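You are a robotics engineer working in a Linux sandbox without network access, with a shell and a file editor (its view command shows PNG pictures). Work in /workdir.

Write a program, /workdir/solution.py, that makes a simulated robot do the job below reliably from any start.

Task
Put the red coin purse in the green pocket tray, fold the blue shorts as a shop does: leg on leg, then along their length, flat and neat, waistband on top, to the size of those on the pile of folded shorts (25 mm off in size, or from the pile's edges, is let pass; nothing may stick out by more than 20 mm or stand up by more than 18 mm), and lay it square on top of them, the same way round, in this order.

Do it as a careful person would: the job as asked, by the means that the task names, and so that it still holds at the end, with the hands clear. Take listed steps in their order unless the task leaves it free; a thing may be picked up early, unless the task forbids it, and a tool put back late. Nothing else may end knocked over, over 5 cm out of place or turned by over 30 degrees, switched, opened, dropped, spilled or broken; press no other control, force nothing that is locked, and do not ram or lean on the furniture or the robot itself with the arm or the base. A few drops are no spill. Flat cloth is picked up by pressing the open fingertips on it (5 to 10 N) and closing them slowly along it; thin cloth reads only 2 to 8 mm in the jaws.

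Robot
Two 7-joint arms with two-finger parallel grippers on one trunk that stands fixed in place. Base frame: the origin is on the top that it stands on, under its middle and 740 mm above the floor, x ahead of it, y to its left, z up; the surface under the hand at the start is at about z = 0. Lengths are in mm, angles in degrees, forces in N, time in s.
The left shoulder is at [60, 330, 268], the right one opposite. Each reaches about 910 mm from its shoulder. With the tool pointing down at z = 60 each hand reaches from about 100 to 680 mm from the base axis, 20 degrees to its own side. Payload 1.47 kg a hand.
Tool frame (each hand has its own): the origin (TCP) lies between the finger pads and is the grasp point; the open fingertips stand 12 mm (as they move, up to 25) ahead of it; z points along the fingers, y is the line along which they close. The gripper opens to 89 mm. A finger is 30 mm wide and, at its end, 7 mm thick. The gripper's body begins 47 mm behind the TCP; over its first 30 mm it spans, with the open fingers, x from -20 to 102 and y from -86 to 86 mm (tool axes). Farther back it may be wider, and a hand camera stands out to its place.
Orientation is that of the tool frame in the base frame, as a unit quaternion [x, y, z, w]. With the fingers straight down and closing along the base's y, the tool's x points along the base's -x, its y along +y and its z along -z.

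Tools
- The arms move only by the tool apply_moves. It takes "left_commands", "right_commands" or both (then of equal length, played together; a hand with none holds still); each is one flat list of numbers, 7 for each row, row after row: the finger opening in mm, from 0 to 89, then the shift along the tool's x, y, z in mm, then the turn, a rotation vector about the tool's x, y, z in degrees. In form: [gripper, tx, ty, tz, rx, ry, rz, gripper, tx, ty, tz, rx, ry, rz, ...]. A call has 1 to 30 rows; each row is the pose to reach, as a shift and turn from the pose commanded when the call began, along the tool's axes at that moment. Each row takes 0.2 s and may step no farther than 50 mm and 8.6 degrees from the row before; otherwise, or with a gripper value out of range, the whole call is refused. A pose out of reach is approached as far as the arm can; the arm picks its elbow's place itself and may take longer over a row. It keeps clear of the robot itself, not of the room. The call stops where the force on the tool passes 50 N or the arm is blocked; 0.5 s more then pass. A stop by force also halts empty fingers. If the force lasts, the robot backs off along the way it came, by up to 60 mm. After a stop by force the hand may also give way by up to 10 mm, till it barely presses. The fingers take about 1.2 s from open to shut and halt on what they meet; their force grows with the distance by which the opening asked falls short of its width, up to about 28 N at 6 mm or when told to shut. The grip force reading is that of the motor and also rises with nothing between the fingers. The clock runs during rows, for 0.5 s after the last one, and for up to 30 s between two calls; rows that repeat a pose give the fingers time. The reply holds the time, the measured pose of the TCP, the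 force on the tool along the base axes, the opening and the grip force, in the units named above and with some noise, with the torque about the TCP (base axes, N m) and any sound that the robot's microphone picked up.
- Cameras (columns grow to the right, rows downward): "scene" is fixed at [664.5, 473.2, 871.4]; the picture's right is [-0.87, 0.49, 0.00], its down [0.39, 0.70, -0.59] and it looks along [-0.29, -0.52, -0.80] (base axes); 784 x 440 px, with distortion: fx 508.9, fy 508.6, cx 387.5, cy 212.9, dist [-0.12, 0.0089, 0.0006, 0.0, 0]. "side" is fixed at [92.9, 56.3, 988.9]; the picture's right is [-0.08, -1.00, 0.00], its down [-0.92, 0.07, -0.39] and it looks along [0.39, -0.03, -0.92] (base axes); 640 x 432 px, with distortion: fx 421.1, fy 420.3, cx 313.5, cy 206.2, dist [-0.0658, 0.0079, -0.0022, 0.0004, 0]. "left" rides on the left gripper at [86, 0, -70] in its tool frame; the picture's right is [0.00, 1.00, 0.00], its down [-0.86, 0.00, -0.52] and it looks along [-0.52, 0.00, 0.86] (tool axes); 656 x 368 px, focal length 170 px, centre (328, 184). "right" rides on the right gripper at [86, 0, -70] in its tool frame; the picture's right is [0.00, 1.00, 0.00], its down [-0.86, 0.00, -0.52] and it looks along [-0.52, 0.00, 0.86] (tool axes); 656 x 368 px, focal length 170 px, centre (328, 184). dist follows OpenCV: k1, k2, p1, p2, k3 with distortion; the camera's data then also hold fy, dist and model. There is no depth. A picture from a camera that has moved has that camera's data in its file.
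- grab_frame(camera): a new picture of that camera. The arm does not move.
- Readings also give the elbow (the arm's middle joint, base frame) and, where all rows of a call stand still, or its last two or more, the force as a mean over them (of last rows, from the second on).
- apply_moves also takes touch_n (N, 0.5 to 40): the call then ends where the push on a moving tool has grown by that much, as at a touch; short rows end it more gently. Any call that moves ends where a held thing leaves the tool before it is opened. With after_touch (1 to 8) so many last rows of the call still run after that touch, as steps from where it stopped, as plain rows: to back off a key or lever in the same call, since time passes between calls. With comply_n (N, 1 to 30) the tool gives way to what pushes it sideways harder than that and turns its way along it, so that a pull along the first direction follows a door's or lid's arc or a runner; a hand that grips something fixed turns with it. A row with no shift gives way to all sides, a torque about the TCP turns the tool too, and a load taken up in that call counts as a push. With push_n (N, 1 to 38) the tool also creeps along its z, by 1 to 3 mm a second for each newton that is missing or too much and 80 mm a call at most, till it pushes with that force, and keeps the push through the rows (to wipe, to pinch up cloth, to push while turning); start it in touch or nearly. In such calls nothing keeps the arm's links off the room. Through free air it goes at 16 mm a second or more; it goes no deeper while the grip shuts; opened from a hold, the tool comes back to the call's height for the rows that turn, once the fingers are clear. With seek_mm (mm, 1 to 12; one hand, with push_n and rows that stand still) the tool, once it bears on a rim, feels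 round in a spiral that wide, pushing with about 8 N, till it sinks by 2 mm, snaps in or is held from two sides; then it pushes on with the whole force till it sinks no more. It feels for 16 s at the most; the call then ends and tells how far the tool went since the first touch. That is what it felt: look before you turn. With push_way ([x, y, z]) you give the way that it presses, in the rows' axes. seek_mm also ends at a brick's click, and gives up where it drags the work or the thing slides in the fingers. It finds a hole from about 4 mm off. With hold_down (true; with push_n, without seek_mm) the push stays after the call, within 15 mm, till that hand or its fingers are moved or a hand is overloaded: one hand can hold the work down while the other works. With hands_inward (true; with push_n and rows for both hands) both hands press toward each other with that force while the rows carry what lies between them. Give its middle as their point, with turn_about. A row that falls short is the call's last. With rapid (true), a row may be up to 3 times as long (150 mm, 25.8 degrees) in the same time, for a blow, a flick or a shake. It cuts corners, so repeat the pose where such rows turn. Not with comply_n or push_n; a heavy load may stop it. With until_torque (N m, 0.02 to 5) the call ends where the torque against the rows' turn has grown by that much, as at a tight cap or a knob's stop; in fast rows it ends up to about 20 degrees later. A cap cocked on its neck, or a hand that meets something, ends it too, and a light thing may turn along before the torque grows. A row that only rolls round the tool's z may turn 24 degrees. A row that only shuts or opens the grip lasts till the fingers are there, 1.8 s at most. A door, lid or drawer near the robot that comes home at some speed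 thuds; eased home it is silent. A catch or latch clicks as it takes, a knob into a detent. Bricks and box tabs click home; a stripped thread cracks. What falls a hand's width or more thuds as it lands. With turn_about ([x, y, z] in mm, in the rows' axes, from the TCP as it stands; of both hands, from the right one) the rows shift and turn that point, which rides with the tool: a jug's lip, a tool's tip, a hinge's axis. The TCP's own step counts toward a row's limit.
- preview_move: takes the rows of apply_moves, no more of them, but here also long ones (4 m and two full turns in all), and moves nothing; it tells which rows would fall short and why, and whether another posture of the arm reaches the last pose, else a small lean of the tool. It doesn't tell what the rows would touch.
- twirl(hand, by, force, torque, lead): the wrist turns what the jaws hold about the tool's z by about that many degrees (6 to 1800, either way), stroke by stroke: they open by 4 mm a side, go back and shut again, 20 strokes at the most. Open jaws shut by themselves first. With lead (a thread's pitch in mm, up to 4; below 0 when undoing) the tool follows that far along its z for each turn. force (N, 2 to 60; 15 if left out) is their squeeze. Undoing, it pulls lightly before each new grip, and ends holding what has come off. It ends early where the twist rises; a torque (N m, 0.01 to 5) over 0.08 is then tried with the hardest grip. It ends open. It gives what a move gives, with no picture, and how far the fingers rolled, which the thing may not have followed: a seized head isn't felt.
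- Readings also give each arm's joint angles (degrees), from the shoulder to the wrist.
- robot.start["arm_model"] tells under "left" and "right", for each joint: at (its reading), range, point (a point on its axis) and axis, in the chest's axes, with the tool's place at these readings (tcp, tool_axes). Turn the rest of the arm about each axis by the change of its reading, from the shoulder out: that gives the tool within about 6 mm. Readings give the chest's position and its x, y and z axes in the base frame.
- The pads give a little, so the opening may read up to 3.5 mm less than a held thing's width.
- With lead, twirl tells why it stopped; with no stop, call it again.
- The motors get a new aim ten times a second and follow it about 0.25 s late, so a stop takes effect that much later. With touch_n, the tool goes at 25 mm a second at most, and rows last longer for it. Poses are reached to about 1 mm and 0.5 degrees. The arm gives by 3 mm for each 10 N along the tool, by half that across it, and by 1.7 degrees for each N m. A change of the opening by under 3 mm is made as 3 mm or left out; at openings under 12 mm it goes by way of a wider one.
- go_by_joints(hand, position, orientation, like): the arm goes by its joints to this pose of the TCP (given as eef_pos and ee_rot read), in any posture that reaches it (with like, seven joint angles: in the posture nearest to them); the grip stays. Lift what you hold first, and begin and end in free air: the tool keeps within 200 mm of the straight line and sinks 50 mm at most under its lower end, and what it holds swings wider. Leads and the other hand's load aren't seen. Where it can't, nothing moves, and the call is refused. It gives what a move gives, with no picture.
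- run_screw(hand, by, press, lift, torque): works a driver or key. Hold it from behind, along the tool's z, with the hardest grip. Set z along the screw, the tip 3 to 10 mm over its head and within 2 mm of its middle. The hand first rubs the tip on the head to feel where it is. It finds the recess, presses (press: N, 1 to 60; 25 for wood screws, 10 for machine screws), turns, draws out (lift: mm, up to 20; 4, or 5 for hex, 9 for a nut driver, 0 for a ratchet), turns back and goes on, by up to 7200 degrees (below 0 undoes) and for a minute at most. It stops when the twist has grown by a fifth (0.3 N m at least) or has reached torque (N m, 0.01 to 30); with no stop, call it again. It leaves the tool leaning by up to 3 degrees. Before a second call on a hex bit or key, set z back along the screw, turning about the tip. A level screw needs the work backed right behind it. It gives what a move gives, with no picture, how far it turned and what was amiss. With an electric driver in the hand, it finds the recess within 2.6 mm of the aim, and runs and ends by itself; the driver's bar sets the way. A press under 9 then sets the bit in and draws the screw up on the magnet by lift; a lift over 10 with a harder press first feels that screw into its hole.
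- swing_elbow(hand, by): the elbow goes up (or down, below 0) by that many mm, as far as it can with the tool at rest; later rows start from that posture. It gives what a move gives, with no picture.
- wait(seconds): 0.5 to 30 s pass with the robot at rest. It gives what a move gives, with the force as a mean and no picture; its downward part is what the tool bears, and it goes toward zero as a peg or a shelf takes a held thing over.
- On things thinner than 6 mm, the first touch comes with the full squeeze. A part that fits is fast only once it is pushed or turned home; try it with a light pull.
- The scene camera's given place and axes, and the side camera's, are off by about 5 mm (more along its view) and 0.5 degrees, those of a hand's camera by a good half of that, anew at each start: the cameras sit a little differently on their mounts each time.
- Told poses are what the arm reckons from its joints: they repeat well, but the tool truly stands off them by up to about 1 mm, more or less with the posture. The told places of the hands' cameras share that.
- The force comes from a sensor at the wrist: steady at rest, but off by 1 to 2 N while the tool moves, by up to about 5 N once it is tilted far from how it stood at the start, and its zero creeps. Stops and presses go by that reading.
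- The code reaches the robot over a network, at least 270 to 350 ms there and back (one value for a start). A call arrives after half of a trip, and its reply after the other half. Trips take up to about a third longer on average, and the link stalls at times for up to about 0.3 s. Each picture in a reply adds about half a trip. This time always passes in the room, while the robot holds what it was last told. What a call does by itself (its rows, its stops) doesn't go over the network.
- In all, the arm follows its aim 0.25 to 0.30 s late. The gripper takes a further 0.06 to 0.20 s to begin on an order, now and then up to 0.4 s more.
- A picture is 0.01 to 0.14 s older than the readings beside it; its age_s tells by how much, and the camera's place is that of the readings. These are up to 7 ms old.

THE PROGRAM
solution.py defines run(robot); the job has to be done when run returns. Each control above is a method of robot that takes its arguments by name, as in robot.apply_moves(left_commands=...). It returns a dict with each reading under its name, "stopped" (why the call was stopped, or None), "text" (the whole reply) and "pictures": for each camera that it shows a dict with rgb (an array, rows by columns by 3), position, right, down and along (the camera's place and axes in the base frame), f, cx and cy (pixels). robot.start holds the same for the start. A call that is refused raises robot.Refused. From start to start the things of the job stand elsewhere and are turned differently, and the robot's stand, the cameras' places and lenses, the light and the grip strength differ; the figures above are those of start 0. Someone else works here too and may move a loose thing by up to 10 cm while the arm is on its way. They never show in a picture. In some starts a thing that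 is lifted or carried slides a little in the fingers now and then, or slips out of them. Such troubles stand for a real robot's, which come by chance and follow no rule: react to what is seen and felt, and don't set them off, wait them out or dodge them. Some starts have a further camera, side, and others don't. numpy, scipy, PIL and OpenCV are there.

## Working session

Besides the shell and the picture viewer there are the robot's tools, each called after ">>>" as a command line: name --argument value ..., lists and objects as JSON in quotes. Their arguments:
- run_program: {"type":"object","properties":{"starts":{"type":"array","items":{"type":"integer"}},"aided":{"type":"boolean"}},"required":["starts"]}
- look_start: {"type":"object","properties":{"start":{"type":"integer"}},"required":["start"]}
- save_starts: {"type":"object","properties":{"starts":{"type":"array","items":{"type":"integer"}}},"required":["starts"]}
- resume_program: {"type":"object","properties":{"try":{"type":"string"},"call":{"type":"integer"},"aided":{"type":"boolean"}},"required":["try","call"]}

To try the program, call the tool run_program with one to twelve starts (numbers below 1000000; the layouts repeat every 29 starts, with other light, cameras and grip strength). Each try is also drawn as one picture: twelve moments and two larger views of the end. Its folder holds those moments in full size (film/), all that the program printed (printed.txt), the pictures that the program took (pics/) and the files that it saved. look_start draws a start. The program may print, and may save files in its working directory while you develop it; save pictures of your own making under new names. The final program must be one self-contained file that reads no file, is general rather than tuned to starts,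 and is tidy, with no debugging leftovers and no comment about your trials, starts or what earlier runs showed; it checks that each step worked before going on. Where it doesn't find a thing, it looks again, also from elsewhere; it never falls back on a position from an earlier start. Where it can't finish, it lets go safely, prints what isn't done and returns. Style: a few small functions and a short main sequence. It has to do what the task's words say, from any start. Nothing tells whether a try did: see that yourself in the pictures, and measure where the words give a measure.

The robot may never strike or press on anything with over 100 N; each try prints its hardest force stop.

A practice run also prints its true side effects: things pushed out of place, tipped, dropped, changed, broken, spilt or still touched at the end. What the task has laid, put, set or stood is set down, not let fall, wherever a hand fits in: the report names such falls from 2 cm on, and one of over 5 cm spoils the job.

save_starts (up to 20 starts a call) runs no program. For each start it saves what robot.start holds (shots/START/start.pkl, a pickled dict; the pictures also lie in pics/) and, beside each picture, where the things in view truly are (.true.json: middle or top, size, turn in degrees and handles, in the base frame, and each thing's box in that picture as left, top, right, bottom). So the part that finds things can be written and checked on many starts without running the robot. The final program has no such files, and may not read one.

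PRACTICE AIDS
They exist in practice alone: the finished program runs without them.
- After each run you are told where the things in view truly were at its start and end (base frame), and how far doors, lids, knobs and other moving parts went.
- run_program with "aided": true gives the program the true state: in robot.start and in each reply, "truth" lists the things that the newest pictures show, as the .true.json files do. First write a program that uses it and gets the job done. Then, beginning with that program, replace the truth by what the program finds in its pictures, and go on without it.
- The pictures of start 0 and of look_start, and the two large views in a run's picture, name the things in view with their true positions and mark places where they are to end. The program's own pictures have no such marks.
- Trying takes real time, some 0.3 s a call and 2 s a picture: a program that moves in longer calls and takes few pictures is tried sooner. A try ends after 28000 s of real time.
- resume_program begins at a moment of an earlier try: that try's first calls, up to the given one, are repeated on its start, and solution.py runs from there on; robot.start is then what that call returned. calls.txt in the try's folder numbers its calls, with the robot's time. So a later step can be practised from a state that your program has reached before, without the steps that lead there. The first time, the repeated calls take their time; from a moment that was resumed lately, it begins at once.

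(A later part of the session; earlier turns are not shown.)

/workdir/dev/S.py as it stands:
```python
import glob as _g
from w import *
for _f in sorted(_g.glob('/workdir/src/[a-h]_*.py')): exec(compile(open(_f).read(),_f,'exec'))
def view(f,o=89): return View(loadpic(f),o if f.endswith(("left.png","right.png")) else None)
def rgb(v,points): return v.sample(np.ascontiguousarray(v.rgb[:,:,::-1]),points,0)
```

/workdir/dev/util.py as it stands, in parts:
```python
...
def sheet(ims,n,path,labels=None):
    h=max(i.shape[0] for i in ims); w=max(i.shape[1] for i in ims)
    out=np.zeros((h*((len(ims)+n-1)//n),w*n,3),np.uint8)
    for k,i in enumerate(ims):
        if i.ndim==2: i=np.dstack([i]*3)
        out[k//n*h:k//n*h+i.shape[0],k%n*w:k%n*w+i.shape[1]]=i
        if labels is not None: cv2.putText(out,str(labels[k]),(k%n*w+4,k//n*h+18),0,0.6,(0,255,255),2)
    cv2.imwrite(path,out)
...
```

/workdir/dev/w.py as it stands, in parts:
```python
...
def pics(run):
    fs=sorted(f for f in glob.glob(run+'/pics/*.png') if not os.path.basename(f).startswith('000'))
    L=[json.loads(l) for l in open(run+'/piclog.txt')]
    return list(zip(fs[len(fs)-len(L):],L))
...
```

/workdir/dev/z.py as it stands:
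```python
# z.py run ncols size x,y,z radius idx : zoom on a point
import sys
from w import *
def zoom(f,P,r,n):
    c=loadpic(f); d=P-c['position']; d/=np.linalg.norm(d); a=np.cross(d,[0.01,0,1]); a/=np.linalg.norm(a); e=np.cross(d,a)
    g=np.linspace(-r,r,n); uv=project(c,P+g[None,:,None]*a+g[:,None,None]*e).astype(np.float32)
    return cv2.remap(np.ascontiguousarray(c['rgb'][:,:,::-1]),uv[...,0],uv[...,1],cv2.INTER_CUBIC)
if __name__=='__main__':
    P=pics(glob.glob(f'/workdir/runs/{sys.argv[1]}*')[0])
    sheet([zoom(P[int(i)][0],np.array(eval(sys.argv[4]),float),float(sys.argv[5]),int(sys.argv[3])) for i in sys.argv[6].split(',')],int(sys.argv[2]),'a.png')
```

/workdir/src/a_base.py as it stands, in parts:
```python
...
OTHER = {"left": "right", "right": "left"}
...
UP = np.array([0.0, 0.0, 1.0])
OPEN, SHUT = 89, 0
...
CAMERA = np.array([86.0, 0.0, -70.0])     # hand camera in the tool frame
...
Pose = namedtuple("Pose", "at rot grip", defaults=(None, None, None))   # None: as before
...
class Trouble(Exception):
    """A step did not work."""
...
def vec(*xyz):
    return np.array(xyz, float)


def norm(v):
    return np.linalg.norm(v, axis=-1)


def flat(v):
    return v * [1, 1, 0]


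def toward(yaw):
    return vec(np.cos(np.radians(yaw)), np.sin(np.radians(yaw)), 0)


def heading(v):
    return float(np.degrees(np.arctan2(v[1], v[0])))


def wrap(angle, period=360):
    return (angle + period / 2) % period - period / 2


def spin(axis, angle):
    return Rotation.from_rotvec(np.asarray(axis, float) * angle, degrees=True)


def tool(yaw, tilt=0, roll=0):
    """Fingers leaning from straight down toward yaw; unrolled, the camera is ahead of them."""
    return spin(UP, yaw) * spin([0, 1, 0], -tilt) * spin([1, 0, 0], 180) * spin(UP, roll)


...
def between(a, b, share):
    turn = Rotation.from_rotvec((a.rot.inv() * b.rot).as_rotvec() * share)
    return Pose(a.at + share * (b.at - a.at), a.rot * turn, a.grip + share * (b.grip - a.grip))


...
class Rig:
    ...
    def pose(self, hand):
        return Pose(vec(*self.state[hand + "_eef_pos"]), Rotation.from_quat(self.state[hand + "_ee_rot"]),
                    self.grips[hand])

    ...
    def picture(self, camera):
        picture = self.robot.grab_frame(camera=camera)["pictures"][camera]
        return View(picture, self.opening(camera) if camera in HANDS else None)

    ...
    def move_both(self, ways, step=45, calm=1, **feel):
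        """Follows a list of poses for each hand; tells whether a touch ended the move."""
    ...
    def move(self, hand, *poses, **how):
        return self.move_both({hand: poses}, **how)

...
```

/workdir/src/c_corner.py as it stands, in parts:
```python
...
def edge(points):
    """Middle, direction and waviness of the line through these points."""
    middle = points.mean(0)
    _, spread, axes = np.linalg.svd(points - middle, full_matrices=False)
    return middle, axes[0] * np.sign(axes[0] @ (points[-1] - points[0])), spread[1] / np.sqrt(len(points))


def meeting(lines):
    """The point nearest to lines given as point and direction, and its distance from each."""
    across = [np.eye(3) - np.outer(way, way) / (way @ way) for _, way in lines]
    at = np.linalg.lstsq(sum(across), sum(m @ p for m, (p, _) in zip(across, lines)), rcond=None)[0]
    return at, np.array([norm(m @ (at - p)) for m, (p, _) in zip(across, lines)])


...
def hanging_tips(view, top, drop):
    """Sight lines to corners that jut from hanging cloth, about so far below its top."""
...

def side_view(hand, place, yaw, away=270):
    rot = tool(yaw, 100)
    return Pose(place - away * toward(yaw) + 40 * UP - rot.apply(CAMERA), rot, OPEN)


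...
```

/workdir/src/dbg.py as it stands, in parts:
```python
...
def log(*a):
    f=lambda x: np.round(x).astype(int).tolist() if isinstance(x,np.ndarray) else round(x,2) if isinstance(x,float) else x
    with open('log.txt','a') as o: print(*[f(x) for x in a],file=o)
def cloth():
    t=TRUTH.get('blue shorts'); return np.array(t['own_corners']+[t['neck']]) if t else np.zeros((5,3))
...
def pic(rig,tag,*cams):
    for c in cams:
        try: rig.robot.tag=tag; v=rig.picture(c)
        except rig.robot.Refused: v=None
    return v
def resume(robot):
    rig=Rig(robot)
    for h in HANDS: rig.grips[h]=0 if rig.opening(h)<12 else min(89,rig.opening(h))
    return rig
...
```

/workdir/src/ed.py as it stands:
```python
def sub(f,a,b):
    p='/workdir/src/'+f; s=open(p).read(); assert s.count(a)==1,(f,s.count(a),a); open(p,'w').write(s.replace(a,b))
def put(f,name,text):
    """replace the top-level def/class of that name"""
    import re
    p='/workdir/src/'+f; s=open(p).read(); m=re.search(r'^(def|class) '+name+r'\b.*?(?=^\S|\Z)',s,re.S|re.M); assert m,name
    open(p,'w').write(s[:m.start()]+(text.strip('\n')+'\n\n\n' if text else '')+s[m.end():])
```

View /workdir/dev/a.png

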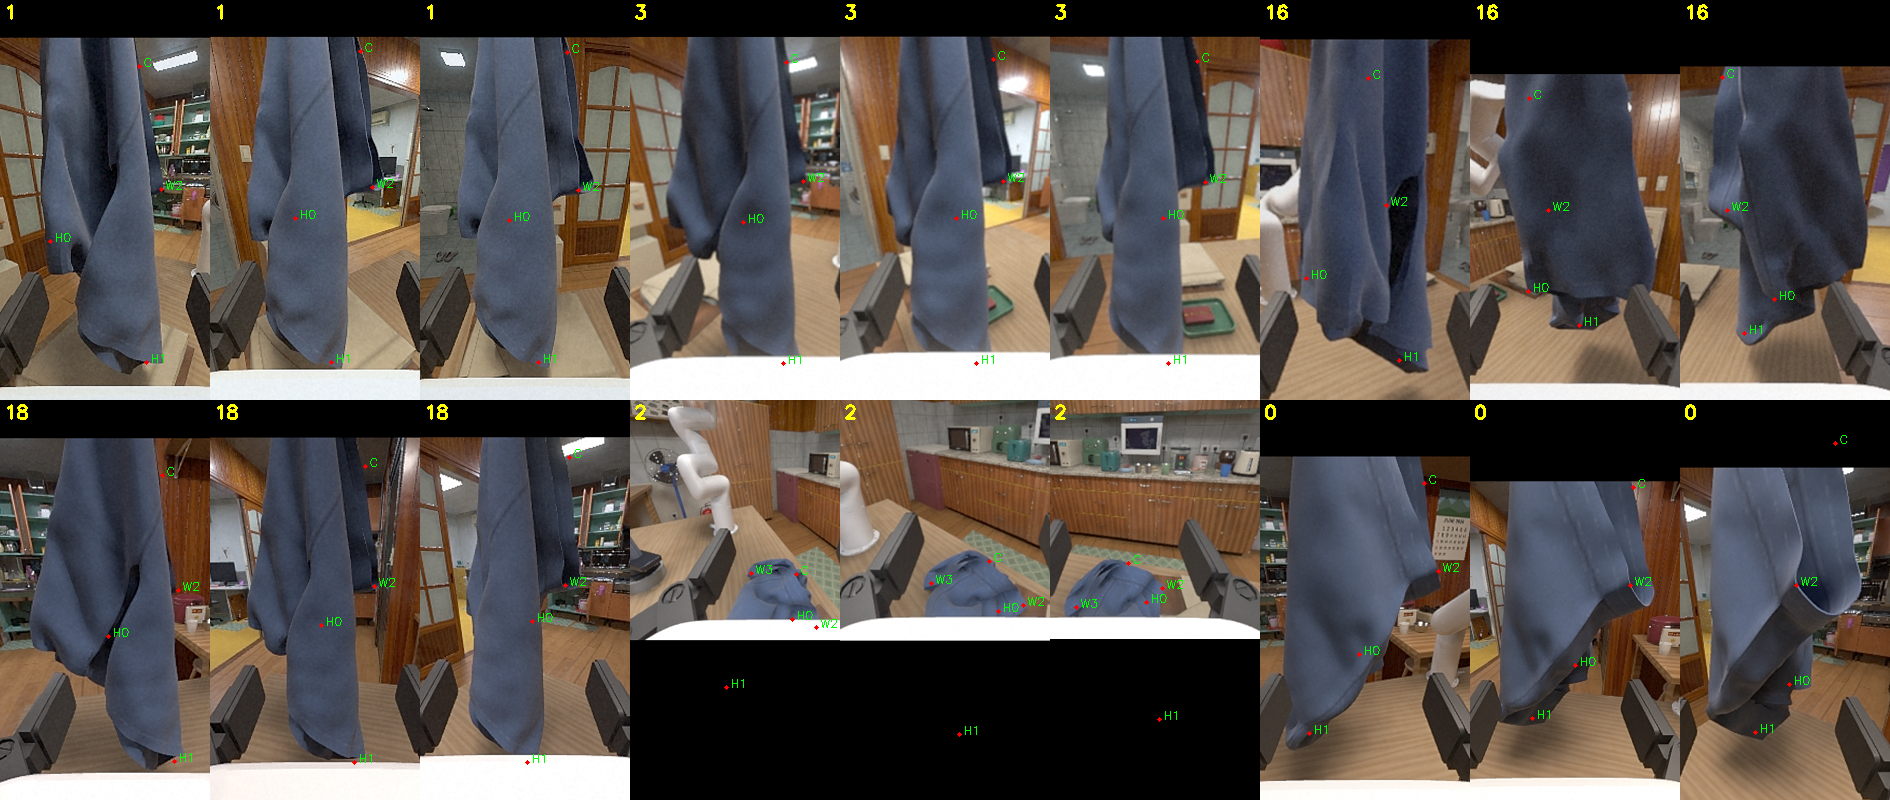

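```bash
cd /workdir/runs; grep -A14 "^#35" 027_start17/log.txt | cut -c1-150 | grep -v "find_tip L"; echo; grep -A32 -m1 " pinch " 027_start2/log.txt | grep -v "find_tip.\? L" | tail -n +3 | cut -c1-150 | head -20; cd ../dev; cat > t3.py <<'E'
from S import *
from z import zoom
ims=[];lab=[]
P=[p for p in pics(f'/workdir/runs/027_start0') if p[1]['tag']=='find_tip']
for f,l in P[-6:]: ims.append(zoom(f,np.array(l['truth']['own_corners'][2])*.7+np.array(l['truth']['own_corners'][1])*.3,200,450))
sheet(ims,3,'a.png')
E
python3 t3.py
```

```text
#36   pic9 left find_tip [[608,-87,315],[456,-117,105],[498,-157,407],[519,-84,732],[533,-133,554]] 761.0
#38   pic10 left find_tip [[609,-76,314],[461,-116,105],[505,-155,406],[519,-84,732],[538,-130,553]] 761.0
#40   pic11 left find_tip [[606,-88,315],[454,-110,105],[493,-154,407],[518,-84,732],[531,-132,554]] 761.0
#41 [200s t=84] present_tip R(490 -70 744) o=3.3 F(-0 0 -3) q(-20 -24 28 89 57 50 -43) 
#42 [217s t=87] find_tip* L(537 109 344) o=88.4 F(-2 -2 6) q(0 26 -5 104 87 114 -130) 
CRASH  tip,a=present_tip(rig,o,370); log('tip',tip,a,cloth()[2])
          ~~~~~~~~~~~^^^^^^^^^^^
  File "solution.py", line 571, in present_tip
    tip, top = find_tip(rig, hand, drop), rig.pose(holder)
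               ~~~~~~~~^^^^^^^^^^^^^^^^^
  File "solution.py", line 554, in find_tip

#56 [150s t=83] pinch R(235 -468 34) o=4.0 F(2 -0 6) q(-21 -19 2 176 -58 36 140) 
#57 [162s t=84] pick_corner R(232 -466 146) o=3.3 F(0 0 -1) q(-10 -51 0 173 -33 66 113) 
#58 [181s t=87] run R(319 -536 520) o=3.3 F(-0 0 -2) q(-14 -24 -0 97 -31 106 84) 
#59 [212s t=92] run R(490 -70 744) o=3.3 F(-0 -0 -2) q(19 -18 18 87 -39 48 43) 
#62   pic28 left find_tip [[591,-125,290],[440,-44,77],[438,-108,380],[504,-81,714],[480,-123,529]] 735.0
#64   pic29 left find_tip [[601,-106,289],[435,-85,78],[452,-136,381],[504,-80,713],[494,-131,529]] 735.0
#66   pic30 left find_tip [[598,-110,288],[433,-66,77],[447,-128,380],[504,-80,713],[490,-128,528]] 734.0
tip [409, -23, 394] -29.79 [447, -128, 380]
#67 [272s t=104] enclose L(422 -30 411) o=88.9 F(-0 0 0) q(-24 -59 66 136 166 15 -115) 
#68   pic31 left in [[596,-120,289],[437,-61,77],[443,-124,380],[504,-81,713],[486,-128,529]] 734.0
#69 [284s t=107] run L(422 -30 411) o=0.0 F(-0 0 0) q(-24 -60 66 135 166 15 -114) 
#70   pic32 left shut [[603,-105,288],[438,-83,77],[453,-132,379],[505,-80,713],[493,-129,528]] 734.0
#71 [308s t=112] run L(450 150 589) o=0.0 F(0 0 0) q(4 7 10 49 21 118 -66) R(450 -150 590) o=3.3 F(-0 -0 -2) q(66 -29 -38 94 13 76 -43) 
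#72   pic33 scene two [[526,-97,120],[422,-123,8],[451,-240,218],[455,-156,550],[475,-202,362]] 570.0
#73 [339s t=118] run L(490 69 745) o=0.0 F(0 0 0) q(12 -23 17 97 -22 29 -142) R(429 40 430) o=3.3 F(0 -0 -2) q(-4 -28 54 146 28 -26 0) 
#74   pic34 scene swap [[522,16,5],[422,-124,8],[574,-3,82],[451,38,399],[520,22,217]] 423.0
#75 [359s t=121] run R(340 -31 429) o=88.4 F(-0 -0 -0) q(19 -54 39 165 31 -14 2) 
#76 [363s t=125] find_tip* R(539 -111 353) o=88.4 F(-0 -0 0) q(-15 26 13 104 82 107 -128) 
#77 [364s t=126] find_tip R(538 -111 353) o=88.4 F(0 -0 0) q(-15 26 13 104 82 107 -128) 
#78   pic35 right find_tip [[521,11,6],[423,-125,7],[585,10,9],[358,93,26],[517,92,73]] 92.0
```

View /workdir/dev/a.png

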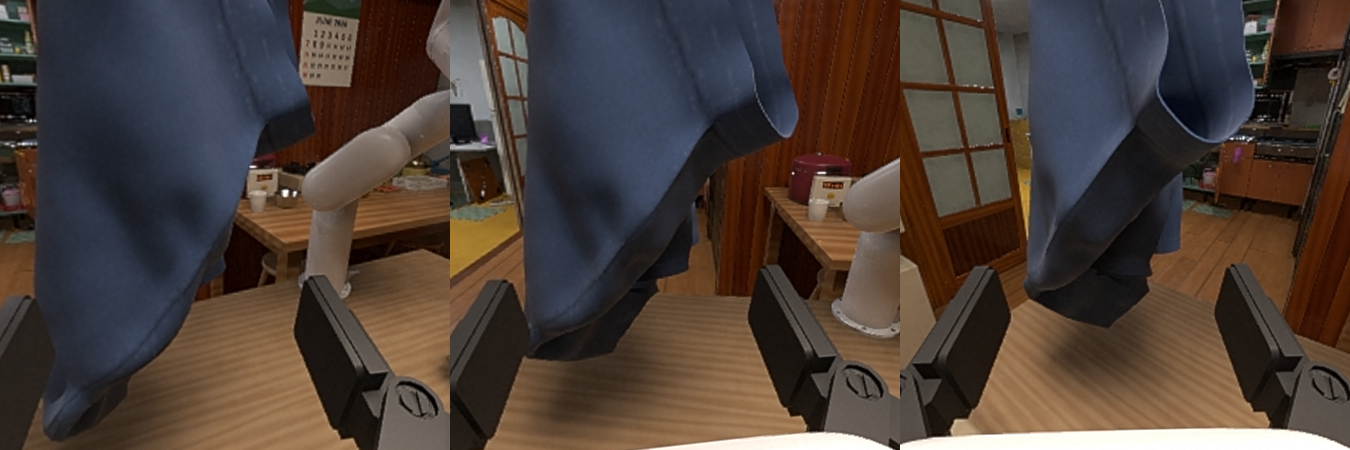

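```bash
cd /workdir/src; grep -E "pic" ../runs/027_start3/log.txt | tail -1; python3 - <<'E'
from ed import *
put('c_corner.py','side_view','''
def side_view(place, yaw, rise, away=260):
    rot = tool(yaw, 98 - rise / 12)
    return Pose(place - away * toward(yaw) + rise * UP - rot.apply(CAMERA), rot, OPEN)
''')
put('c_corner.py','find_tip','''
def find_tip(rig, hand, drop, yaw):
    """Where the free end of the hanging waistband is, seen from high and from low; or None."""
    top, sights = rig.pose(OTHER[hand]).at, []
    for rise in (170, -70):
        rig.move(hand, side_view(top - drop * UP, yaw, rise))
        sights.append(hanging_tips(rig.picture(hand), top, drop))
    best, tip = 20, None
    for lines in product(*sights):
        at, misses = meeting(lines)
        doubt = misses.max() + abs(norm(top - at) - drop) / 3
        if doubt < best and norm(flat(top - at)) < 150:
            best, tip = doubt, at
    return tip
''')
put('c_corner.py','present_tip','''
def present_tip(rig, hand, drop, wanted, aside):
    """Turns the hanging shorts till this hand can meet the waistband's free end at about the wanted yaw."""
    for guess in (-45, 90, 45, -180, 0):
        tip, top = find_tip(rig, hand, drop, wanted + aside), rig.pose(OTHER[hand])
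        turn = guess if tip is None else wrap(wanted - heading(top.at - tip))
        if tip is not None and abs(turn) < 22:
            return tip, heading(top.at - tip)
        rig.move(OTHER[hand], *(Pose(rot=spin(UP, part * turn) * top.rot) for part in (0.5, 1)), calm=8)
    raise Trouble("the waistband's free end was not seen")
''')
put('c_corner.py','enclose','''
def enclose(rig, hand, place, rot):
    """Goes round the hanging cloth and slides the open fingers over its edge."""
    here, way = rig.pose(hand), toward(heading(rot.apply(UP)))
    aside = flat(here.at - place) / norm(flat(here.at - place)) - way
    halfway = between(here, Pose(place, rot, OPEN), 0.5).rot
    rig.move(hand, Pose(place + 110 * aside / norm(aside), halfway, OPEN), Pose(place - 65 * way, rot), Pose(place), step=30)
''')
E
cat > x2.py <<'E'
def dist(): c=cloth(); log('W3-C',norm(c[3]-c[4]),'C-W2',norm(c[2]-c[4]))
def run(robot):
    rig=resume(robot); h,o='right','left'
    rig.move(h,Pose(vec(530,-80,760),tool(-25,75)),calm=8)
    tip,a=present_tip(rig,o,375,-35,-55); log('tip',tip,a,cloth()[2]); dist()
    R=tool(a,90,50)
    enclose(rig,o,tip+toward(a)*16+UP*22,R); pic(rig,'in',o)
    rig.move(o,Pose(grip=25)); pic(rig,'half',o)
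    rig.move(o,Pose(grip=SHUT)); pic(rig,'shut',o); dist(); log('W2 in tool',R.inv().apply(cloth()[2]-rig.pose(o).at))
    rig.move_both({o:[Pose(vec(470,150,600),tool(-40,70,100)),Pose(vec(500,130,720),tool(10,80,140)),Pose(vec(500,90,760),tool(40,85,175))],
                   h:[Pose(vec(470,-130,600),tool(30,65)),Pose(vec(460,-70,500),tool(40,75)),Pose(vec(450,40,440),tool(45,85))]},calm=6)
    rig.move(h,Pose(grip=OPEN),Pose(vec(390,-20,420))); pic(rig,'free',h); dist()
    for y in (10,100):
        tip=find_tip(rig,h,375,y); log('tip',tip,cloth()[3]); dist()
        if y==10: rig.move(h,side_view(vec(500,90,385),50,0)); pic(rig,'on',h)
E
./mk x2.py; cat > ../dev/r.sh <<'E'
#!/bin/bash
# r.sh ncols WxH cut [pics]: log + sheet of the newest run
cd /workdir/dev; r=$(ls ../runs | tail -1); sed -E 's/ \[[0-9]+s t=[0-9]+\]//; s/ F\(-?0 -?0 -?[012]\)//g' ../runs/$r/log.txt | cut -c1-${3:-170}; echo last $(tail -1 ../runs/$r/calls.txt); python3 w.py ${r%%_*} ${1:-5} ${2:-380x380} ${r##*start} ${4:-:}
E
```

```text
    enclose(rig,o,tip+toward(a)*14+UP*18,a); pic(rig,'in',o)
```

>>> resume_program --try "runs/027_start3" --call 52 --aided true

```text
start 3: the program ran to its end; ended at 153 s after 24 calls; force stops 0; side effects: din shorts is still touched; picture: runs/028_start3/film.png
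truly, at the start (base frame, mm): red coin purse middle [383.0, -444.0, 10.0], turned 132.0 degrees; din dish top [454.0, -200.0, 4.0], turned 131.0 degrees; blue shorts middle [416.0, -709.0, 34.0], its own corners (two of the hem, then the upper outer ends) [[444.0, -746.0, 1.0], [520.0, -640.0, 1.0], [440.0, -575.0, 5.0], [325.0, -671.0, 2.0]], the middle of its top edge [448.0, -638.0, 1.0], 18% lying open; green pocket tray middle [454.0, -200.0, 11.0], turned 131.0 degrees; folded beige shorts middle [655.0, -358.0, 30.0], turned 43.0 degrees; folded grey shorts middle [677.0, -365.0, 14.0], turned 41.0 degrees; linen board middle [660.0, -357.0, 3.0], turned 42.0 degrees
truly, at the end (base frame, mm): red coin purse middle [468.0, -189.0, 14.0], turned -138.0 degrees; din dish top [454.0, -200.0, 4.0], turned 131.0 degrees; blue shorts middle [511.0, 105.0, 445.0], its own corners (two of the hem, then the upper outer ends) [[555.0, 114.0, 122.0], [566.0, 161.0, 311.0], [499.0, 88.0, 762.0], [493.0, -23.0, 434.0]], the middle of its top edge [480.0, 32.0, 620.0], 12% lying open; green pocket tray middle [454.0, -200.0, 11.0], turned 131.0 degrees
```

```bash
cd /workdir/dev; ./r.sh 6 300x400
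```

```text
#1 run R(531 -79 759) o=2.8 F(1 -0 -2) q(-80 -29 88 51 -20 71 45) 
#2 find_tip L(531 122 461) o=88.8 F(1 -1 -2) q(3 0 -8 110 82 92 -110) 
#3   pic0 left find_tip [[525,-166,308],[534,0,101],[480,-47,400],[536,-91,730],[490,-87,549]] 755.0
#4 find_tip L(531 91 248) o=88.8 F(2 -0 -3) q(1 28 -4 120 97 105 -148) 
#5   pic1 left find_tip [[541,-171,308],[528,-8,100],[479,-60,398],[536,-91,729],[492,-96,548]] 755.0
#6 present_tip R(531 -80 759) o=2.8 F(1 -0 -3) q(-106 -37 96 25 -10 87 43) 
      ! ['right hand out of reach, approached as far as the arm can: row 5 (row 5: the arm is stretched; short by 1.0 mm and 3.0 degrees)']
#7 find_tip L(531 120 461) o=88.8 F(1 -0 -2) q(2 0 -6 110 82 92 -110) 
#8   pic2 left find_tip [[527,-171,308],[535,-6,101],[481,-52,398],[534,-92,729],[489,-90,548]] 755.0
#9 find_tip L(530 91 246) o=88.8 F(2 -1 -3) q(2 29 -5 120 97 105 -147) 
#10   pic3 left find_tip [[513,-165,308],[553,-4,100],[490,-39,399],[534,-92,729],[490,-80,548]] 755.0
tip [466, -57, 400] -19.59 [490, -39, 399]
W3-C 186.66 C-W2 154.54
#11 enclose L(482 -64 422) o=88.8 F(2 0 -2) q(0 27 74 123 48 -77 -103) 
#12   pic4 left in [[517,-165,308],[549,-4,101],[489,-41,398],[534,-92,729],[490,-82,548]] 755.0
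#13 run L(482 -64 421) o=24.0 F(2 1 -2) q(0 27 74 123 48 -77 -103) 
#14   pic5 left half [[508,-160,308],[563,-2,101],[492,-35,409],[534,-92,729],[485,-84,550]] 755.0
#15 run L(482 -64 421) o=3.6 F(2 0 -1) q(0 27 74 123 48 -77 -103) 
#16   pic6 left shut [[504,-159,308],[568,1,101],[487,-40,407],[534,-92,729],[483,-84,551]] 755.0
W3-C 185.33 C-W2 150.63
W2 in tool [-28, -4, -4]
#17 run L(499 87 758) o=3.6 F(-0 -0 -13) q(35 17 38 52 -104 108 -109) R(450 38 448) o=2.8 F(2 0 9) q(76 -16 -28 146 7 -39 -13) 
#18 run R(391 -22 421) o=88.0 F(4 1 9) q(70 -31 -20 164 12 -42 -18) 
#19   pic7 right free [[550,89,116],[575,147,306],[498,84,757],[365,38,435],[430,58,620]] 775.0
W3-C 197.1 C-W2 155.14
#20 find_tip R(300 51 448) o=88.8 q(56 4 38 119 90 -82 -59) 
#21   pic8 right find_tip [[537,120,119],[537,186,312],[499,88,762],[562,4,437],[509,31,622]] 780.0
#22 find_tip R(329 56 243) o=88.8 F(1 -1 -0) q(94 45 -11 130 75 -95 -4) 
#23   pic9 right find_tip [[561,110,122],[560,164,310],[499,88,762],[513,-29,437],[487,27,621]] 780.0
tip None [513, -29, 437]
W3-C 194.08 C-W2 154.1
#24 run R(374 -27 296) o=88.8 F(0 -1 -1) q(116 56 -76 166 12 -95 53) 
      ! ["right hand out of reach, approached as far as the arm can: row 5 (row 5: the arm would meet the robot's body; short by 4.0 mm and 1.0 degrees)"]
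CRASH Traceback (most recent call last):
  File "solution.py", line 648, in run
    try: _run(Spy(robot))
         ~~~~^^^^^^^^^^^^
  File "solution.py", line 597, in run
    if y==10: rig.move(h,side_view(vec(500,90,385),50,0)); pic(rig,'on',h)
              ~~~~~~~~^^^^^^^^^^^^^^^^^^^^^^^^^^^^^^^^^^^
  File "solution.py", line 205, in move
    return self.move_both({hand: poses}, **how)
           ~~~~~~~~~~~~~~^^^^^^^^^^^^^^^^^^^^^^
  File "solution.py", line 201, in move_both
    raise Trouble(stop or "a hand could not reach its place")
<run_path>.Trouble: a hand could not reach its place

last 76 152.9 s apply_moves
```

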